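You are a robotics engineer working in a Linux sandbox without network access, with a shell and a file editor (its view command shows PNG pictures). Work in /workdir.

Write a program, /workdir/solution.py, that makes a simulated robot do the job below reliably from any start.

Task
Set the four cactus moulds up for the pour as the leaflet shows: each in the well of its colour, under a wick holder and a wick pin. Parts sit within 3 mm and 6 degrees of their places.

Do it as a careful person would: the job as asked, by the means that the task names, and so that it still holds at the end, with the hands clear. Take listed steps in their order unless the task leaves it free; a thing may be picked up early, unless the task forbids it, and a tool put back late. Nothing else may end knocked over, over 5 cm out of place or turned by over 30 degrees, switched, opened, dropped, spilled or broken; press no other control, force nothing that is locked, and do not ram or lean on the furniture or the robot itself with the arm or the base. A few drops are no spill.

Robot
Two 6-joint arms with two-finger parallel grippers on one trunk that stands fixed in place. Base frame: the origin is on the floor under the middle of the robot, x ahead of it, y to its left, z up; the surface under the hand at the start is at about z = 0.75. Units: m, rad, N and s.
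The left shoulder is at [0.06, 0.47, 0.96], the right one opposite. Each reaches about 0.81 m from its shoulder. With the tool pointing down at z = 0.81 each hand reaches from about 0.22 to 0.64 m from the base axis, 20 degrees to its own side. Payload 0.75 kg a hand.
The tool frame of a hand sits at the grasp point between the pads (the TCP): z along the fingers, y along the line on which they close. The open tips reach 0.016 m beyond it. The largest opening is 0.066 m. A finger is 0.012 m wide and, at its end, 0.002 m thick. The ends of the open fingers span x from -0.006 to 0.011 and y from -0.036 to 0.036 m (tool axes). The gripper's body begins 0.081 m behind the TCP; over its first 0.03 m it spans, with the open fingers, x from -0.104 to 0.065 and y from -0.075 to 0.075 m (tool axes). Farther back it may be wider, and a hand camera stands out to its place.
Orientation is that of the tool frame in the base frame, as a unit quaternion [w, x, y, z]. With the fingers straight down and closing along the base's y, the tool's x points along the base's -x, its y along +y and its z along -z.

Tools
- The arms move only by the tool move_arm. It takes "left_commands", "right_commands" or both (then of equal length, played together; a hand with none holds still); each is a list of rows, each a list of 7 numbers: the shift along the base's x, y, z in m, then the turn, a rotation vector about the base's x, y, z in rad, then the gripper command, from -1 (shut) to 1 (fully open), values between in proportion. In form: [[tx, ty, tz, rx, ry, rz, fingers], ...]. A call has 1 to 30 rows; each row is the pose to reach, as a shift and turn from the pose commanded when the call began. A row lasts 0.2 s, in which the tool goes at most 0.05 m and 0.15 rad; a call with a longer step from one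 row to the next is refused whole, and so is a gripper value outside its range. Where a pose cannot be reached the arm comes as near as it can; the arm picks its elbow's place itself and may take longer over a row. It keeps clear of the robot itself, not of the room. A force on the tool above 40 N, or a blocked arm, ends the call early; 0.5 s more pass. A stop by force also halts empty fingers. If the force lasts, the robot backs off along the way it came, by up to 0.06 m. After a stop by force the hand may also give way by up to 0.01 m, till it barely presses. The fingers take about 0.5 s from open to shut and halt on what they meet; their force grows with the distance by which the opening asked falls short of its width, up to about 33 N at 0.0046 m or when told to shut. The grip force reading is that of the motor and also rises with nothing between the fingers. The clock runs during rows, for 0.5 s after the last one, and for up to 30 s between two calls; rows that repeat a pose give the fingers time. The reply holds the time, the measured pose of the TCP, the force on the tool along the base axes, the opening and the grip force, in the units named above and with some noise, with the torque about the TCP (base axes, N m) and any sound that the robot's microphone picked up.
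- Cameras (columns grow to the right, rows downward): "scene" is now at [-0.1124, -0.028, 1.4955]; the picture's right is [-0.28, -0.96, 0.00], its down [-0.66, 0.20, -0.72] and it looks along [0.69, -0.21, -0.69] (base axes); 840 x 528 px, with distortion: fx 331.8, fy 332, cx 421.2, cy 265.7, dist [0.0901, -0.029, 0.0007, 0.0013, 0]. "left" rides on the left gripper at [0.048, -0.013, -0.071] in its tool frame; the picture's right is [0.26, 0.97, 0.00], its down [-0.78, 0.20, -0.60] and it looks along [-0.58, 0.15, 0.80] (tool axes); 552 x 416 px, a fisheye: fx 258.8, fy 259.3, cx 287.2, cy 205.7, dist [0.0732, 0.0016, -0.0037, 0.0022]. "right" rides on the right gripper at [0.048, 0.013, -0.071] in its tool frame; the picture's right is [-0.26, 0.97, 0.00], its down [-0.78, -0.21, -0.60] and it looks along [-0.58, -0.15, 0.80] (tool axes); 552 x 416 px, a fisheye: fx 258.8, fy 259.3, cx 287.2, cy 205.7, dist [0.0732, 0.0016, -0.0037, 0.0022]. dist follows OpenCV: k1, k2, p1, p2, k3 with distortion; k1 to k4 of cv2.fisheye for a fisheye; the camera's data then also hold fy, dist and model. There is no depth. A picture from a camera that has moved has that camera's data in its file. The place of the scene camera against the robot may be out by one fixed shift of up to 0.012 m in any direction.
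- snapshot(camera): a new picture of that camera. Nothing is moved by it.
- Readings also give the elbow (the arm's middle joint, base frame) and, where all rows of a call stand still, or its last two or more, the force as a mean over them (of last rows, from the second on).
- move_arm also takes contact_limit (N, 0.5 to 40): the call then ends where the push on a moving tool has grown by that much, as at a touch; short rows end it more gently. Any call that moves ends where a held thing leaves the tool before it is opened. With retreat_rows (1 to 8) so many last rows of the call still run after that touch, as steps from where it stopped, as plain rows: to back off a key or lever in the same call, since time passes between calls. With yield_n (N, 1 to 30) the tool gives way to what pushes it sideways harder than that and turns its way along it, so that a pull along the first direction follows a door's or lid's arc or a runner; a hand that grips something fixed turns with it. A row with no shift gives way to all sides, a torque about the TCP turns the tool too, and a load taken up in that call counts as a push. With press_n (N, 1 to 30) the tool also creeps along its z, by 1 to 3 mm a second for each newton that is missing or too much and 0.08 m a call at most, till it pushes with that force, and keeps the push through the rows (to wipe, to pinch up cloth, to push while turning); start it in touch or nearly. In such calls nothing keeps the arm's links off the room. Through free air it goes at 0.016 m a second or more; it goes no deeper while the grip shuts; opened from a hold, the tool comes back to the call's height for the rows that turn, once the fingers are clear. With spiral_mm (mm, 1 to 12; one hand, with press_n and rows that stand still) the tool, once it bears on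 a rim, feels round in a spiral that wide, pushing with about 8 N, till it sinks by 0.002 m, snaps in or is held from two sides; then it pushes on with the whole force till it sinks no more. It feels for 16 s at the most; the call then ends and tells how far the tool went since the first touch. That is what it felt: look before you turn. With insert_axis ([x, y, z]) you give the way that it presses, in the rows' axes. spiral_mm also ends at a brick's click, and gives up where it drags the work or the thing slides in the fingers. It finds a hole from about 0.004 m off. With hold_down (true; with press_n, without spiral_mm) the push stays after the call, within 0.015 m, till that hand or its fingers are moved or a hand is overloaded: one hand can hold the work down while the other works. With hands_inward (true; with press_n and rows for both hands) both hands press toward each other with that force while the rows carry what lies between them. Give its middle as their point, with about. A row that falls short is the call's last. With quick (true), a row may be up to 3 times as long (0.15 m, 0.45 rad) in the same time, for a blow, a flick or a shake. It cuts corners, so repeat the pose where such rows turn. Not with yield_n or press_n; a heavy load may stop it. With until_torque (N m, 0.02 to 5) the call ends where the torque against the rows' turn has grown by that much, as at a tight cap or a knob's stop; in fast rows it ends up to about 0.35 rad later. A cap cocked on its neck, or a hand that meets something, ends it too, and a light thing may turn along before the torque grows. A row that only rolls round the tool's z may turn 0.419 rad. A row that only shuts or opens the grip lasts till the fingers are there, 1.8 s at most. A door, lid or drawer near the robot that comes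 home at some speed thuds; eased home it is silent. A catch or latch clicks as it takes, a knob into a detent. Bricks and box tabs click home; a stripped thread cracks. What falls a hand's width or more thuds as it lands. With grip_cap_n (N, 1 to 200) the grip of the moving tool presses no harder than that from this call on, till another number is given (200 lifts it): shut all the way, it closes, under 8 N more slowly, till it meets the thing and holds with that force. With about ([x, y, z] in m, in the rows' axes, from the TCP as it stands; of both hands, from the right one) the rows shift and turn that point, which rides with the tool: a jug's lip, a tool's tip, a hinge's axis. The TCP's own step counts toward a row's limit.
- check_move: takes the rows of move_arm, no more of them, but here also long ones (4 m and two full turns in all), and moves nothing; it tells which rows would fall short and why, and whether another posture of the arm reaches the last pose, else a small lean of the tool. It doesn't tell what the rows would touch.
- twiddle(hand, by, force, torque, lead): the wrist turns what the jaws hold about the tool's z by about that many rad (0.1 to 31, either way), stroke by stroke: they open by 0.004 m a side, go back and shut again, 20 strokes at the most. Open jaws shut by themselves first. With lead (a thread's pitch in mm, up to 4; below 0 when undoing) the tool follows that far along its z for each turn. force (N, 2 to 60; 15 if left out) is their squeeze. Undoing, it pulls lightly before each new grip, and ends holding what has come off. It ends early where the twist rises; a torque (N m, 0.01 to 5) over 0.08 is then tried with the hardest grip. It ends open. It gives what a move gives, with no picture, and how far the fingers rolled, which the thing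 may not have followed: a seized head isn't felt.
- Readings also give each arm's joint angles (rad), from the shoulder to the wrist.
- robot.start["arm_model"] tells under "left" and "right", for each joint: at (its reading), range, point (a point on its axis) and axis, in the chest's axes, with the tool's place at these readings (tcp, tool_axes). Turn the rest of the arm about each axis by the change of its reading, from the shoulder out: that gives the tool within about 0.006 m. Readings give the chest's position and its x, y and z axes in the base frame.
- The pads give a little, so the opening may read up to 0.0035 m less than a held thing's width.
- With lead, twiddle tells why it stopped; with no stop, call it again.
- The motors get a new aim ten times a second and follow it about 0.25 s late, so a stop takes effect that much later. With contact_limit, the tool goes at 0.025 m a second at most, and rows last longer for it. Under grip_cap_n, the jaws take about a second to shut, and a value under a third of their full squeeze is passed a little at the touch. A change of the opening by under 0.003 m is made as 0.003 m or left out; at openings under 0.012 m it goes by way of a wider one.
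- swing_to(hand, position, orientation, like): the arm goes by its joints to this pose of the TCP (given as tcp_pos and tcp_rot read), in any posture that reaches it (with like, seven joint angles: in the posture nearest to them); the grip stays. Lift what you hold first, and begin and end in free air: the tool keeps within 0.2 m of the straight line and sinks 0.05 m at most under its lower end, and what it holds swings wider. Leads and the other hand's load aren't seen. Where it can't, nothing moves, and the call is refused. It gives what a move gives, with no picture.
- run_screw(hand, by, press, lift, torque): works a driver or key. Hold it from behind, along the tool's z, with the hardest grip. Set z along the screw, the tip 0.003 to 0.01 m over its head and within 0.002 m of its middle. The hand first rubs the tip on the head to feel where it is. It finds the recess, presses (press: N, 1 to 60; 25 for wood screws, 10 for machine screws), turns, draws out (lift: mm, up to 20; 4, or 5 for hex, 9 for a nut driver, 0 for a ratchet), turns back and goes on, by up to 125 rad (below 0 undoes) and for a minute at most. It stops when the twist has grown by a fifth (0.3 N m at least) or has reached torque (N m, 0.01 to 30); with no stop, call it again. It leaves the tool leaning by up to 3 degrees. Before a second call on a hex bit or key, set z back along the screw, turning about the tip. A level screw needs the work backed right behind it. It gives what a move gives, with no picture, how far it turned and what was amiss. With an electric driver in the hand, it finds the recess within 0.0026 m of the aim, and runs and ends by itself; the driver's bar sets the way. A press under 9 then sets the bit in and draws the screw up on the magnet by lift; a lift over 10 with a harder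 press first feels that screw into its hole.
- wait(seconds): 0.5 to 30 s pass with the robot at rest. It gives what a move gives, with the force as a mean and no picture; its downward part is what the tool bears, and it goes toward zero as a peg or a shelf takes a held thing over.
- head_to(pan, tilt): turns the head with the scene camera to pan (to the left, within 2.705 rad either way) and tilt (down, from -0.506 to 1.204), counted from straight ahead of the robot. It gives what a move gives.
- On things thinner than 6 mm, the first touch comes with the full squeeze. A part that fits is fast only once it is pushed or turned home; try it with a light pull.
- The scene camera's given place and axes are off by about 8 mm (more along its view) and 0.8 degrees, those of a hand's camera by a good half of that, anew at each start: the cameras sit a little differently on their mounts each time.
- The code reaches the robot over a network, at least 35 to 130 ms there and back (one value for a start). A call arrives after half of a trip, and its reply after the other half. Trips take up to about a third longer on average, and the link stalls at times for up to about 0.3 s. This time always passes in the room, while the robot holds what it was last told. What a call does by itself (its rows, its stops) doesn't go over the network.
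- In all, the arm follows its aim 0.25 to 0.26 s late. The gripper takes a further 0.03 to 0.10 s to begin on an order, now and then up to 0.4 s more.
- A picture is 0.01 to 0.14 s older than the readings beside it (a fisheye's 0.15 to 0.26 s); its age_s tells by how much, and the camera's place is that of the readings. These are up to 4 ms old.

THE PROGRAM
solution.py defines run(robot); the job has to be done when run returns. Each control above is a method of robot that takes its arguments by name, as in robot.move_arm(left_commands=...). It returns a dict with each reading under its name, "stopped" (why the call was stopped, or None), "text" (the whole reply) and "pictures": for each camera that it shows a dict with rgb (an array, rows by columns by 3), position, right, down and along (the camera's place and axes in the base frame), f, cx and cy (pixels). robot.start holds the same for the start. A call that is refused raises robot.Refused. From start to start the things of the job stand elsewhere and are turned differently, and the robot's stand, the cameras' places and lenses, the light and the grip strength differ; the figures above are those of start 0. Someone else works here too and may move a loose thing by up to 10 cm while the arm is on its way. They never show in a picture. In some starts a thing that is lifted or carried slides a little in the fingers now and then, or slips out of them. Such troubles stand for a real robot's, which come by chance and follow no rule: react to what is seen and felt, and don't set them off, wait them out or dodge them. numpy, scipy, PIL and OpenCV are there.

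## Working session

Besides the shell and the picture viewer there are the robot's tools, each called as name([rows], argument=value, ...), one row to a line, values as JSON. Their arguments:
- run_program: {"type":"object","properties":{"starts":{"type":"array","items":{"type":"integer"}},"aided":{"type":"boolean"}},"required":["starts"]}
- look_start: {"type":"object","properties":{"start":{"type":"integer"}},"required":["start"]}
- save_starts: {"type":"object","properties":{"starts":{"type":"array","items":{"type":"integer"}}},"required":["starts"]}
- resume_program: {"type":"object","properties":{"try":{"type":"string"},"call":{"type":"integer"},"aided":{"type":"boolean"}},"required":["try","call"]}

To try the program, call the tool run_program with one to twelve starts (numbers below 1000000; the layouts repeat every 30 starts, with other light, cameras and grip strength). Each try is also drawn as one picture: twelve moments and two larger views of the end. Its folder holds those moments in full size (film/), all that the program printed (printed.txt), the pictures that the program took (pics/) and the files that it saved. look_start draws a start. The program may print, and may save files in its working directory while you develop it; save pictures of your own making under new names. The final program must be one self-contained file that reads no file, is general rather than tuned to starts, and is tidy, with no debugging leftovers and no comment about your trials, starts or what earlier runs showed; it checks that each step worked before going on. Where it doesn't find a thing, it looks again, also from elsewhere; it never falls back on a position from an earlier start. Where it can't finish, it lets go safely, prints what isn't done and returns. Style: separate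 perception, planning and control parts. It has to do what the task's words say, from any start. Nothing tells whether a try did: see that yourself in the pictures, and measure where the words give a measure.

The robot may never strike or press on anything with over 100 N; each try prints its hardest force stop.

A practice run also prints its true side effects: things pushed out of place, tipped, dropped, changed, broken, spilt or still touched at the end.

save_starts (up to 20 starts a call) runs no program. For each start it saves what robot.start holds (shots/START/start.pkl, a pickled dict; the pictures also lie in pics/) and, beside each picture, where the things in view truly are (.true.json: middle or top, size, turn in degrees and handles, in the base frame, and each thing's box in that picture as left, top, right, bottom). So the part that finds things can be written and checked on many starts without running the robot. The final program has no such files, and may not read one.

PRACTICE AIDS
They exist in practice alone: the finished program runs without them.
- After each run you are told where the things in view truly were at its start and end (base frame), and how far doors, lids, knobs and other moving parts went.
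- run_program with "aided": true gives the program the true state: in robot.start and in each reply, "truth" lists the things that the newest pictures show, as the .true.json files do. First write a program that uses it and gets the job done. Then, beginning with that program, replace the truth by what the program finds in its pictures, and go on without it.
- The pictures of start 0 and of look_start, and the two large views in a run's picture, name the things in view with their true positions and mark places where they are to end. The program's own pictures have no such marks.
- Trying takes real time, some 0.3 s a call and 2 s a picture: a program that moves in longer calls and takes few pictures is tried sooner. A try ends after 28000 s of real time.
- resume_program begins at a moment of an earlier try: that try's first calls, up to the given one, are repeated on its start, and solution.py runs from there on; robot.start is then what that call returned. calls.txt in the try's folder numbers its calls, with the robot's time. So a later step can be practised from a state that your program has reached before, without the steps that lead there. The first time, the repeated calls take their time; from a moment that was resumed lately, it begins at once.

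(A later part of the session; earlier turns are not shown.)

```bash
cd /workdir && wc -l src/*.py && cat src/00_geometry.py src/10_shapes.py src/20_fitting.py
```

```text
  100 src/00_geometry.py
  315 src/10_shapes.py
  288 src/20_fitting.py
  280 src/30_locating.py
  176 src/35_eyes.py
   66 src/40_kinematics.py
  182 src/45_planning.py
  148 src/50_control.py
  300 src/60_job.py
 1855 total
"""Sets four cactus moulds up for the pour: mould, wick holder and wick pin at each well.

Parts of the file:
  geometry    poses and rotations
  shapes      what the kit and the fingers look like
  perception  cameras, fitting shapes to pictures, finding things
  planning    the arm's kinematics, choice of hand and grasp
  control     moving a soft arm exactly
  the job     pick, place, check, and what to do after a mishap

A pose is a 4x4 matrix.  A small change of a pose is [turn, shift] in its own axes.
Lengths are in metres and angles in radians.
"""
from collections import Counter, namedtuple
from itertools import product

import cv2
import numpy as np
from scipy.linalg import block_diag
from scipy.spatial import ConvexHull
from scipy.spatial.transform import Rotation

# ============================================================================ geometry

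MM = 1e-3
DEG = np.pi / 180
X, Y, Z = np.eye(3)


def turn(vector):
    """The rotation matrix of a rotation vector."""
    return cv2.Rodrigues(np.asarray(vector, float))[0]


def turn_vector(matrix):
    return Rotation.from_matrix(matrix).as_rotvec()


def pose(rotation=None, position=(0, 0, 0)):
    T = np.eye(4)
    T[:3, 3] = position
    if rotation is not None:
        T[:3, :3] = rotation
    return T


def inverse(T):
    return pose(T[:3, :3].T, -T[:3, :3].T @ T[:3, 3])


def transform(T, points):
    return np.asarray(points) @ T[:3, :3].T + T[:3, 3]


def nudged(T, change):
    return T @ pose(turn(change[:3]), change[3:])


def change_between(A, B):
    """The change that takes pose A to pose B."""
    D = inverse(A) @ B
    return np.r_[turn_vector(D[:3, :3]), D[:3, 3]]


def shifted(T, shift):
    """The pose T moved along the axes of the frame it is given in."""
    return pose(T[:3, :3], T[:3, 3] + shift)


def adjoint(T):
    """Takes a change given in the axes of T to the frame that T is given in."""
    R = T[:3, :3]
    return np.block([[R, np.zeros((3, 3))], [np.cross(T[:3, 3], R.T).T, R]])


def reframed(doubt, T):
    """A covariance given in the axes of T, in the frame that T is given in."""
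    return adjoint(T) @ doubt @ adjoint(T).T


def unit(v):
    return v / np.maximum(np.linalg.norm(v, axis=-1, keepdims=True), 1e-12)


def angle_between(a, b):
    return float(np.arccos(np.clip(unit(a) @ unit(b), -1, 1)))


def heading(direction):
    return float(np.arctan2(direction[1], direction[0]))


def spin(angle):
    return pose(turn(Z * angle))


def spread(turns, shifts):
    """A covariance of a pose from standard deviations in degrees and millimetres."""
    return np.diag(np.r_[np.broadcast_to(turns, 3) * DEG, np.broadcast_to(shifts, 3) * MM] ** 2)


# ============================================================================== shapes
# A shape has its origin in the middle of its foot, with z up.  It gives
#   edges(eye)  the edges that show from a viewpoint
#   solids      convex bodies that hide what lies behind them
#   pieces      the corners of convex bodies that a hand must keep clear of
#   points      points on its outline, to search for it by

COLOURS = ("purple", "yellow", "blue", "pink")
RGB = {
    "wood": (170, 115, 75), "wood side": (85, 55, 32), "post": (225, 170, 115),
    "post side": (135, 88, 48), "brass": (170, 100, 25), "board": (140, 138, 138),
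    "border": (215, 180, 130), "white": (208, 198, 188), "white side": (125, 118, 108),
    "holder": (225, 172, 100), "hole": (95, 58, 35), "black": (45, 40, 42),
    "purple ring": (170, 120, 190), "yellow ring": (228, 198, 92),
    "blue ring": (155, 185, 220), "pink ring": (245, 162, 178),
    "purple": (135, 88, 165), "yellow": (205, 172, 48), "blue": (85, 135, 178), "pink": (205, 105, 135),
}
GROUNDS = ("board", "wood", "white")
DARK_FLOOR = 15.0           # added to a pixel's value before it is used in a ratio

# point, tangent, outward direction, expected colour step outward (zero: any) and weight
Edges = namedtuple("Edges", "point tangent outward step weight")


def log_colour(name):
    return np.log(np.array(RGB[name]) + DARK_FLOOR)


def colour_step(inner, outer):
    return log_colour(outer) - log_colour(inner)


def hue_step(inner, outer):
    """A colour step without its brightness, which shading makes unreliable."""
    step = colour_step(inner, outer)
    return step - step.mean()


def make_edges(point, tangent, outward, step, weight=1.0):
    shape = np.shape(point)
    return Edges(np.asarray(point), np.broadcast_to(tangent, shape), np.broadcast_to(outward, shape),
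                 np.broadcast_to(step, shape), np.broadcast_to(weight, shape[:1]))


def join(parts):
    return Edges(*(np.concatenate(column) for column in zip(*parts)))


def select(edges, which):
    return Edges(*(column[which] for column in edges))


def moved_edges(edges, T):
    R = T[:3, :3]
    return Edges(transform(T, edges.point), edges.tangent @ R.T, edges.outward @ R.T, edges.step, edges.weight)


def line(a, b, count, outward, step, weight=1.0):
    a, b = np.array(a, float), np.array(b, float)
    along = (np.arange(count)[:, None] + 0.5) / count
    return make_edges(a + (b - a) * along, unit(b - a), np.array(outward, float), step, weight)


def spokes(count, first=0.0, last=2 * np.pi):
    angle = first + (last - first) * (np.arange(count) + 0.5) / count
    return np.stack([np.cos(angle), np.sin(angle), 0 * angle], 1)


def circle(centre, radius, count, step, weight=1.0, first=0.0, last=2 * np.pi):
    out = spokes(count, first, last)
    return make_edges(np.array(centre) + radius * out, np.cross(Z, out), out, step, weight)


def rod_sides(foot, radius, low, high, count, eye, step, weight=1.0):
    """The two outlines of an upright rod, as seen from eye."""
    foot = np.array([foot[0], foot[1], 0.0])
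    towards = (eye - foot) * [1, 1, 0]
    cosine = radius / max(np.linalg.norm(towards), 1.01 * radius)
    towards = unit(towards)
    parts = []
    for side in (-1, 1):
        out = towards * cosine + side * np.cross(Z, towards) * np.sqrt(1 - cosine ** 2)
        parts.append(line(foot + radius * out + Z * low, foot + radius * out + Z * high, count, out, step, weight))
    return join(parts)


def box_top(centre, half, height, inset, pitch, eye, to_side, to_ground, weight=1.0):
    """The rim of a box's top.  A rim whose side face shows only as a sliver is left out."""
    centre, parts = np.array(centre, float), []
    for axis in (0, 1):
        along, reach = np.eye(3)[1 - axis], half[1 - axis] - inset
        for side in (-1, 1):
            out = side * np.eye(3)[axis]
            middle = centre + out * half[axis]
            rim = line(middle - along * reach, middle + along * reach, max(2, int(2 * reach / pitch)), out, to_ground, weight)
            sight = eye - rim.point
            side_angle = height * (sight @ out) / np.sum(sight ** 2, 1)
            rim = rim._replace(step=np.where(side_angle[:, None] > 0, to_side, to_ground))
            parts.append(select(rim, (side_angle < 0) | (side_angle > 0.012)))
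    return join(parts)


def outline(points, eye, count, step, weight=1.0):
    """The outline of the convex body round these points, as seen from eye."""
    axis = unit(points.mean(0) - eye)
    across = unit(np.cross(axis, np.eye(3)[np.argmin(np.abs(axis))]))
    plane = np.array([across, np.cross(axis, across)])
    flat = (points - eye) @ plane.T / ((points - eye) @ axis)[:, None]
    corner = ConvexHull(flat).vertices
    after = np.roll(corner, -1)
    sides = flat[after] - flat[corner]
    length = np.linalg.norm(sides, axis=1)
    ends = np.cumsum(length)
    at = (np.arange(count) + 0.5) / count * ends[-1]
    k = np.searchsorted(ends, at)
    share = ((at - ends[k]) / length[k] + 1)[:, None]
    first, second = points[corner[k]], points[after[k]]
    outward = unit(sides[k] @ [[0, -1], [1, 0]]) @ plane
    return make_edges(first + share * (second - first), unit(second - first), outward, step, weight)


def lathe(profile, count=36):
    """Points on a body of revolution with this list of (radius, height)."""
    return np.vstack([radius * spokes(count) + Z * height for radius, height in profile])


def solid(points):
    """The faces (normal, offset) of the convex body round these points."""
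    return np.unique(np.round(ConvexHull(points).equations, 7), axis=0)


def filled(corners, counts):
    """A grid of points in a body whose eight corners are listed like those of a box."""
    points = np.reshape(corners, (2, 2, 2, 3))
    for axis, count in enumerate(counts):
        share = np.linspace(0, 1, count)
        points = np.moveaxis(np.tensordot(np.stack([1 - share, share], 1), points, (1, axis)), 0, axis)
    return points.reshape(-1, 3)


def box_corners(centre, half_x, half_y, low, high):
    return np.array([[centre[0] + i * half_x, centre[1] + j * half_y, z]
                     for i in (-1, 1) for j in (-1, 1) for z in (low, high)])


class Stand:
    """The wooden stand: four wells along y, each ringed in its colour, between two posts with pegs."""
    HALF = (53.8 * MM, 164.9 * MM)
    TOP, WELL_FLOOR, POST_TOP, PEG_TOP = 22.4 * MM, 8 * MM, 49 * MM, 60 * MM
    RING, POST_X, POST_HALF, PEG = (28.13 * MM, 31.8 * MM), 41 * MM, 6.85 * MM, 1.73 * MM
    WELL_Y = dict(zip(COLOURS, (-120 * MM, -40 * MM, 40 * MM, 120 * MM)))
    colour, probe = "wood", 12 * MM

    def __init__(self):
        self.posts = [(side * self.POST_X, y) for y in self.WELL_Y.values() for side in (-1, 1)]
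        self.points = box_corners((0, 0), *self.HALF, 0, self.TOP - 0.5 * MM)
        blocks = [self.points] + [box_corners(post, 7 * MM, 7 * MM, 0, self.POST_TOP - 0.3 * MM) for post in self.posts]
        self.solids = [solid(block) for block in blocks]
        self.pieces = blocks + [box_corners(post, self.PEG, self.PEG, 0, self.PEG_TOP) for post in self.posts]

    def edges(self, eye):
        parts = [box_top((0, 0, self.TOP - 0.4 * MM), self.HALF, self.TOP, 8 * MM, 7 * MM, eye,
                         colour_step("wood", "wood side"), hue_step("wood", "board"), 0.4)]
        for colour, y in self.WELL_Y.items():
            step = colour_step("wood", colour + " ring")
            parts.append(circle((0, y, self.TOP), self.RING[0], 40, step))
            parts.append(circle((0, y, self.TOP), self.RING[1], 40, -step))
        for post in self.posts:
            parts.append(box_top((*post, self.POST_TOP), (self.POST_HALF,) * 2, self.POST_TOP - self.TOP, 1 * MM,
                                 2.9 * MM, eye, colour_step("post", "post side"), colour_step("post", "wood")))
            parts.append(rod_sides(post, self.PEG, self.POST_TOP + 2 * MM, self.PEG_TOP - 3 * MM, 3, eye,
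                                   colour_step("brass", "post"), 0.7))
        return join(parts)


class Board:
    """The board under the kit, with its border, the holders' rails and the pins' block.  Its origin is on its face."""
    HALF, BORDER, THICKNESS = (130 * MM, 360 * MM), 3.7 * MM, 9 * MM
    STAND = (60 * MM, 0, 0)
    RAILS = ((25 * MM, -270 * MM), (95 * MM, -270 * MM))
    RAIL_HALF, RAIL_TOP = (3.9 * MM, 75 * MM), 12 * MM
    BLOCK, BLOCK_HALF, BLOCK_TOP = (-70 * MM, -245 * MM), (11.9 * MM, 90 * MM), 47 * MM

    def __init__(self):
        self.solids = [solid(box_corners(self.BLOCK, *self.BLOCK_HALF, 0, self.BLOCK_TOP - 0.3 * MM))]
        self.pieces = [box_corners((0, 0), *self.HALF, -self.THICKNESS, 0),
                       box_corners(self.BLOCK, *self.BLOCK_HALF, 0, self.BLOCK_TOP)]
        self.pieces += [box_corners(rail, *self.RAIL_HALF, 0, self.RAIL_TOP) for rail in self.RAILS]

    def edges(self, eye):
        step = colour_step("board", "border")
        inner = np.array(self.HALF) - self.BORDER
        to_side, to_board = colour_step("white", "white side"), colour_step("white", "board")
        parts = []
        for half, sign in ((inner, 1), (self.HALF, -1)):
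            for axis in (0, 1):
                along = np.eye(3)[1 - axis] * (half[1 - axis] - 15 * MM)
                for side in (-1, 1):
                    out = side * np.eye(3)[axis]
                    middle = out * half[axis]
                    parts.append(line(middle - along, middle + along, (60, 24)[axis], out, sign * step, 0.7))
        for rail in self.RAILS:
            parts.append(box_top((*rail, self.RAIL_TOP), self.RAIL_HALF, self.RAIL_TOP, 1.5 * MM, 5 * MM, eye,
                                 to_side, to_board, 0.7))
        parts.append(box_top((*self.BLOCK, self.BLOCK_TOP), self.BLOCK_HALF, self.BLOCK_TOP, 3 * MM, 4.5 * MM, eye,
                             to_side, to_board))
        return join(parts)


class Mould:
    """A ribbed barrel with a star-shaped mouth."""
    WIDTH, HEIGHT = 51 * MM, 40 * MM
    PROFILE = ((24.1 * MM, 0), (25.4 * MM, 7 * MM), (25.35 * MM, 32 * MM), (23.1 * MM, 40 * MM))
    SYMMETRY, STAR = 16, (20 * MM, 14.5 * MM)
    probe, middle = 6 * MM, Z * 20 * MM

    def __init__(self, colour, squash=np.eye(3)):
        self.colour = colour
        self.points = lathe(self.PROFILE) @ squash
        self.solids = [solid(lathe([(23.5 * MM, 2 * MM), (23.5 * MM, 39 * MM)], 12) @ squash)]
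        self.pieces = [self.points]
        half = np.pi / self.SYMMETRY
        corners = spokes(2 * self.SYMMETRY, -half / 2, 2 * np.pi - half / 2) * np.tile(self.STAR, self.SYMMETRY)[:, None]
        corners = (corners + Z * self.HEIGHT) @ squash
        self.star = join([line(a + 0.2 * (b - a), a + 0.8 * (b - a), 2, unit(np.cross(b - a, Z)), np.full(3, 0.7))
                          for a, b in zip(corners, np.roll(corners, -1, 0))])

    def squeezed(self, direction, width):
        """This mould as it looks when pressed to that width along that direction."""
        return Mould(self.colour, np.eye(3) - np.outer(direction, direction) * max(1 - width / self.WIDTH, 0))

    def edges(self, eye):
        body = outline(self.points, eye, 70, 0, 0.6)
        return join([body, self.star]) if unit(eye - Z * self.HEIGHT)[2] > 0.3 else body


class Holder:
    """A flat stick along x with round ends, chamfered edges and three countersunk holes."""
    LENGTH, WIDTH, HEIGHT, CHAMFER, SYMMETRY = 111.8 * MM, 13.8 * MM, 5 * MM, 0.8 * MM, 2
    HOLES = ((-41 * MM, 3.47 * MM), (0.0, 2.95 * MM), (41 * MM, 3.47 * MM))
    colour, probe, middle = "holder", 4 * MM, Z * 2.5 * MM

    def __init__(self):
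        self.solids = [solid(box_corners((0, 0), 52 * MM, 6.3 * MM, 0.7 * MM, self.HEIGHT - 0.3 * MM))]
        disc = lathe(((self.WIDTH / 2, 0), (self.WIDTH / 2, self.HEIGHT)), 12)
        self.points = np.vstack([disc + X * x for x in np.linspace(-0.5, 0.5, 15) * (self.LENGTH - self.WIDTH)])
        self.pieces = [self.points]
        top, straight, rim = self.HEIGHT, (self.LENGTH - self.WIDTH) / 2, []
        for side in (-1, 1):
< truncated lines 362-428 >
...================================================== perception

TABLE = 0.75
HEAD_DOUBT, STILL_DOUBT = spread(0.8, 10), spread(0.1, 1)       # of the head camera, before and after its first fit


class View:
    """One picture, with the lens that took it and the pose that the robot read for it."""

    def __init__(self, picture):
        self.rgb = np.asarray(picture["rgb"])
        self.image = cv2.GaussianBlur(self.rgb.astype(np.float32), (0, 0), 0.7)
        self.size = np.array(self.rgb.shape[1::-1])
        self.focal = np.array([picture["f"], picture.get("fy", picture["f"])])
        self.centre = np.array([picture["cx"], picture["cy"]])
        self.lens = np.r_[np.array(picture.get("dist", ()), float), np.zeros(5)]
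        self.fisheye = picture.get("model") == "fisheye"
        axes = np.array([picture["right"], picture["down"], picture["along"]]).T
        self.read = pose(Rotation.from_matrix(axes).as_matrix(), picture["position"])

    def project(self, points):
        """Pixels of points that are given in the camera's frame."""
        k = self.lens
        if self.fisheye:
            r = np.maximum(np.hypot(points[..., 0], points[..., 1]), 1e-12)
            angle = np.minimum(np.arctan2(r, points[..., 2]), 1.6)
            q = angle ** 2
            flat = points[..., :2] * (angle * (1 + q * (k[0] + q * (k[1] + q * (k[2] + q * k[3])))) / r)[..., None]
        else:
            x, y = np.moveaxis(points[..., :2] / np.maximum(points[..., 2:], 1e-3), -1, 0)
            q = np.minimum(x * x + y * y, 2.5)
            gain = 1 + q * (k[0] + q * (k[1] + q * k[4]))
            flat = np.stack([x * gain + 2 * k[2] * x * y + k[3] * (q + 2 * x * x),
                             y * gain + k[2] * (q + 2 * y * y) + 2 * k[3] * x * y], -1)
        return flat * self.focal + self.centre

    def slopes(self, points):
        """How the pixels of these points move with the points, (n, 2, 3)."""
        here = self.project(points)
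        return np.stack([(self.project(points + 1e-5 * axis) - here) / 1e-5 for axis in np.eye(3)], -1)

    def shows(self, pixels, margin=4):
        inside = np.all((pixels > margin) & (pixels < self.size - 1 - margin), -1)
        if self.fisheye:
            inside &= np.linalg.norm(pixels - self.size / 2, axis=-1) < 0.5 * self.size[0]
        return inside

    def sample(self, pixels, image=None):
        """The picture's values at these pixels."""
        flat = np.asarray(pixels, np.float32).reshape(-1, 2)
        grid = np.resize(flat, (len(flat) // 1024 + 1, 1024, 2))
        values = cv2.remap(self.image if image is None else image, grid, None, cv2.INTER_LINEAR, borderMode=cv2.BORDER_REPLICATE)
        return values.reshape(-1, 3)[:len(flat)].reshape(np.shape(pixels)[:-1] + (3,))


class Body:
    """A shape at a pose; doubt is the covariance of that pose, or None where it counts as known."""

    def __init__(self, shape, at, doubt=None):
        self.shape, self.at, self.doubt = shape, at, doubt


def carried(bodies, T):
    """These bodies, given in the frame T, in the frame that T is given in."""
    return [Body(body.shape, T @ body.at) for body in bodies]


def hidden(points, eye, bodies):
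    """Which points a solid of these bodies hides from eye."""
    result = np.zeros(len(points), bool)
    for body in bodies:
        back = inverse(body.at)
        start = transform(back, points)
        way = transform(back, eye) - start
        for faces in body.shape.solids:
            height, rate = start @ faces[:, :3].T + faces[:, 3], way @ faces[:, :3].T
            crossing = -height / np.where(np.abs(rate) < 1e-12, 1e-12, rate)
            enter = np.where(rate < 0, crossing, 0).max(1)
            leave = np.where(rate >= 0, crossing, 1).min(1)
            result |= np.maximum(enter, 0) < np.minimum(leave, 1)
    return result


def visible_edges(view, camera, body, others, clearance=1.2 * MM):
    """The edges of a body, in its own frame, that lie in the picture with nothing before or close beside them."""
    eye = camera[:3, 3]
    edges = body.shape.edges(transform(inverse(body.at), eye))
    edges = select(edges, view.shows(view.project(transform(inverse(camera) @ body.at, edges.point))))
    placed = moved_edges(edges, body.at)
    others = [other for other in others if other is not body]
    beside = np.vstack([placed.point + side * clearance * placed.outward for side in (-1, 1)])
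    blocked = hidden(beside, eye, others).reshape(2, -1).any(0)
    if not isinstance(body.shape, Fingers):
        blocked |= hidden(placed.point + 0.3 * MM * placed.outward, eye, [body])
    return select(edges, ~blocked)


def edge_pixels(view, seen):
    """Pixels, outward picture normals and pixel slopes of edges given in the camera's frame."""
    slopes = view.slopes(seen.point)
    tangent = unit(np.einsum("nij,nj->ni", slopes, seen.tangent))
    normal = tangent @ [[0, -1], [1, 0]]
    normal *= np.sign(np.einsum("ni,nij,nj->n", normal, slopes, seen.outward) + 1e-9)[:, None]
    return view.project(seen.point), normal, slopes


def search_edges(view, pixels, normals, steps, reach):
    """How far along its normal each edge truly lies, in pixels, and whether it was found."""
    offsets = np.arange(-reach - 1.5, reach + 1.51, 0.5)
    across = pixels[:, None] + offsets[:, None] * normals[:, None]
    along = (normals @ [[0, 1], [-1, 0]])[:, None]
    profile = sum(view.sample(across + k * along) for k in (-1, 0, 1)) / 3
    rise = profile[:, 4:] - profile[:, :-4]
    level = (profile[:, 4:] + profile[:, :-4]) / 2 + DARK_FLOOR
    expected = unit(steps)[:, None]
    free = ~steps.any(1)[:, None]

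    def strength(gradient):
        match = np.sum(gradient * expected, 2)
        rest = gradient - match[..., None] * expected
        rest = np.linalg.norm(rest - rest.mean(2, keepdims=True), axis=2)
        return np.where(free, np.linalg.norm(gradient, axis=2), match - 0.5 * rest)

    offsets, rows = offsets[2:-2], np.arange(len(pixels))
    score = strength(rise / level)
    peak = (score[:, 1:-1] >= score[:, :-2]) & (score[:, 1:-1] >= score[:, 2:])
    full = np.where(free[:, 0], 0.3, 0.45 * np.linalg.norm(steps, axis=1))[:, None]
    merit = peak * np.minimum(score[:, 1:-1] / full, 1) * np.exp(-0.4 * (offsets[1:-1] / reach) ** 2)
    best = np.argmax(merit, 1) + 1
    found = peak[rows, best - 1] & (score[rows, best] > np.maximum(0.2 * full[:, 0], 0.04))
    even = rise / level[rows, best][:, None]
    even = np.where(free, np.linalg.norm(even, axis=2), np.sum(even * expected, 2))
    near = np.clip(best[:, None] + [-1, 0, 1], 1, even.shape[1] - 2)
    best = near[rows, np.argmax(even[rows[:, None], near], 1)]
    before, top, after = (even[rows, best + k] for k in (-1, 0, 1))
    fraction = np.clip(0.5 * (before - after) / np.minimum(before - 2 * top + after, -1e-9), -1, 1)
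    return offsets[best] + 0.5 * fraction, found


# camera pose and its covariance; per body: pose, covariance, edges matched, edges looked for, and how closely they match
Fit = namedtuple("Fit", "camera doubt bodies")
BodyFit = namedtuple("BodyFit", "at doubt matched sought score")
PIXEL_NOISE = 0.6


def fit(view, camera, doubt, bodies, blockers=(), first=None, reaches=(6, 4, 2.5, 1.5, 1.5)):
    """Adjusts the camera (if doubt is given) and each doubtful body till their edges lie on the picture's.

    The given poses are the prior.  first maps "camera" or a body to another pose to begin from.
    blockers only hide things; they are given in the camera's frame.
    """
    first = first or {}
    priors = [camera] + [body.at for body in bodies]
    doubts = [doubt] + [body.doubt for body in bodies]
    now = [first.get("camera", camera)] + [first.get(body, body.at) for body in bodies]
    free = [k for k, d in enumerate(doubts) if d is not None]
    place = {k: slice(6 * i, 6 * i + 6) for i, k in enumerate(free)}
    stiffness = np.zeros((6 * len(free),) * 2)
    for k in free:
        stiffness[place[k], place[k]] = np.linalg.inv(doubts[k])

    for round_, reach in enumerate(reaches):
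        if round_ % 2 == 0:
            placed = [Body(body.shape, at) for body, at in zip(bodies, now[1:])]
            edges = [visible_edges(view, now[0], body, placed + carried(blockers, now[0])) for body in placed]
        owner = np.repeat(np.arange(1, len(now)), [len(e.point) for e in edges])
        if not len(owner):
            return Fit(now[0], doubt, [BodyFit(body.at, body.doubt, 0, 0, 0) for body in bodies])
        relative = [inverse(now[0]) @ at for at in now]
        seen = join([moved_edges(e, T) for e, T in zip(edges, relative[1:])])
        pixels, normals, slopes = edge_pixels(view, seen)
        offset, found = search_edges(view, pixels, normals, seen.step, reach)
        pull = np.einsum("ni,nij->nj", normals, slopes)
        lever = np.hstack([np.cross(seen.point, pull), pull])
        jacobian = np.zeros((len(owner), len(stiffness)))
        for k in free:
            if k == 0:
                jacobian[:, place[k]] = -lever
            else:
                jacobian[owner == k, place[k]] = lever[owner == k] @ adjoint(relative[k])
        strayed = np.concatenate([change_between(priors[k], now[k]) for k in free] + [[]])
        change = np.zeros(len(stiffness))
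        for scale in (0.8 * reach, 0.5 * reach, 0.3 * reach, 0.3 * reach):
            weight = found * seen.weight ** 2 / (1 + ((offset - jacobian @ change) / scale) ** 2) ** 2 / PIXEL_NOISE ** 2
            information = jacobian.T @ (jacobian * weight[:, None]) + stiffness
            change = np.linalg.solve(information, jacobian.T @ (weight * offset) - stiffness @ strayed)
        for k in free:
            now[k] = nudged(now[k], change[place[k]])

    miss = np.where(found, np.abs(offset - jacobian @ change), np.inf)
    score = seen.weight * (np.exp(-0.5 * (miss / PIXEL_NOISE) ** 2) - 0.35)
    covariance = np.linalg.inv(information)
    after = [covariance[place[k], place[k]] if k in place else None for k in range(len(now))]
    return Fit(now[0], after[0], [BodyFit(now[k], after[k], np.sum(miss[owner == k] < 1), np.sum(owner == k), score[owner == k].sum())
                                  for k in range(1, len(now))])


def rough_changes(view, seen, to_camera, doubt, count=3, limit=76):
    """Likely changes of a pose whose doubt is too wide for fit, best first.

    seen are the edges in the camera's frame; to_camera takes a change of that pose to their motion in this frame.
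    """
    if len(seen.point) < 8:
        return [np.zeros(6)]
    rng = np.random.default_rng(0)
    seen = select(seen, rng.permutation(len(seen.point))[:220])
    pixels, normals, slopes = edge_pixels(view, seen)
    motion = np.concatenate([np.cross(seen.point[:, None], slopes), slopes], 2) @ to_camera
    radius = int(np.clip(3 * np.sqrt(np.einsum("nij,jk,nik->n", motion, doubt, motion).max()), 12, limit) / 2)
    logs = np.log(cv2.GaussianBlur(view.image, (0, 0), 0.8) + DARK_FLOOR)
    rises = np.concatenate(np.gradient(logs, axis=(1, 0)), 2)
    rises = np.pad(rises, ((2 * radius + 2,) * 2, (2 * radius + 2,) * 2, (0, 0)))
    maps = np.empty((len(pixels), 2 * radius + 1, 2 * radius + 1), np.float32)
    for k, (u, v) in enumerate(np.round(pixels).astype(int) + 2):
        patch = rises[v:v + 4 * radius + 1, u:u + 4 * radius + 1]
        step = seen.step[k] if seen.step[k].any() else np.full(3, 0.3)
        match = patch @ np.outer(normals[k], step / (0.2 * step @ step)).astype(np.float32).ravel()
        match = np.clip(match if seen.step[k].any() else np.abs(match), 0, 1)
        near = 0.5 * cv2.dilate(match, np.ones((3, 3))) + 0.5 * cv2.dilate(match, np.ones((7, 7)))
        maps[k] = near[::2, ::2]
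    stiffness = np.linalg.inv(doubt)
    moves = (motion / 2).reshape(-1, 6).T.astype(np.float32)

    def merit(changes):
        cell = np.clip(changes.astype(np.float32) @ moves + (radius + 0.5), 0, 2 * radius).astype(np.int32)
        support = maps[np.arange(len(maps)), cell[:, 1::2], cell[:, ::2]].mean(1)
        return support - 0.004 * np.sum((changes @ stiffness) * changes, 1)

    metric = np.einsum("nij,nik->jk", motion, motion) / len(motion)

    def best_few(changes, keep, apart):
        order = changes[np.argsort(-merit(changes))[:600]]
        kept = []
        while len(order) and len(kept) < keep:
            kept.append(order[0])
            gap = order - order[0]
            order = order[np.sum((gap @ metric) * gap, 1) > apart ** 2]
        return np.array(kept)

    changes = rng.standard_normal((12000, 6)) @ np.linalg.cholesky(doubt).T * 1.2
    for keep, pixels_off in ((40, 4.0), (20, 2.5), (10, 1.2)):
        kept = best_few(changes, keep, pixels_off)
        jitter = np.linalg.cholesky(np.linalg.inv(metric / pixels_off ** 2 + 2 * stiffness))
        changes = np.vstack([kept, np.repeat(kept, 100, 0) + rng.standard_normal((100 * len(kept), 6)) @ jitter.T * 0.7])
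    return list(best_few(changes, count, 4.0))


def share_matched(fits):
    return sum(f.matched for f in fits) / max(sum(f.sought for f in fits), 1)


def locate_camera(view, camera, doubt, bodies, blockers=()):
    """Fits a camera whose pose may be well off, trying the likely rough poses in turn."""
    everything = list(bodies) + carried(blockers, camera)
    seen = join([moved_edges(visible_edges(view, camera, body, everything), inverse(camera) @ body.at) for body in bodies])
    best = None
    for change in rough_changes(view, seen, -np.eye(6), doubt):
        result = fit(view, camera, doubt, bodies, blockers, {"camera": nudged(camera, change)})
        if best is None or sum(f.matched for f in result.bodies) > sum(f.matched for f in best.bodies):
            best = result
        if share_matched(best.bodies) > 0.7:
            break
    return best


def locate_swung(view, camera, body, pivot, blockers):
    """Fits a body that may have swung far about the y axis of the pivot frame, which is given in its own."""
    def fitted(angle):
        at = body.at @ pivot @ pose(turn(Y * angle)) @ inverse(pivot)
        doubt = reframed(spread([0.15, 1.2, 0.15], [1, 0.08, 1]), pivot)
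        return fit(view, camera, None, [Body(body.shape, at, doubt)], blockers, None, (2.5, 1.5, 1.5)).bodies[0]

    return max((fitted(angle) for angle in np.arange(-24, 25, 2) * DEG), key=lambda result: result.score)


def locate_body(view, camera, body, blockers=()):
    """Fits one body whose pose may be well off, from a known camera pose."""
    def fitted(change):
        return fit(view, camera, None, [body], blockers, {body: nudged(body.at, change)}, (4, 3, 2, 1.5, 1.5)).bodies[0]

    best = fitted(np.zeros(6))
    if share_matched([best]) > 0.75:
        return best
    relative = inverse(camera) @ body.at
    seen = moved_edges(visible_edges(view, camera, body, carried(blockers, camera)), relative)
    return max([best] + [fitted(change) for change in rough_changes(view, seen, adjoint(relative), body.doubt)],
               key=lambda result: result.matched)
```

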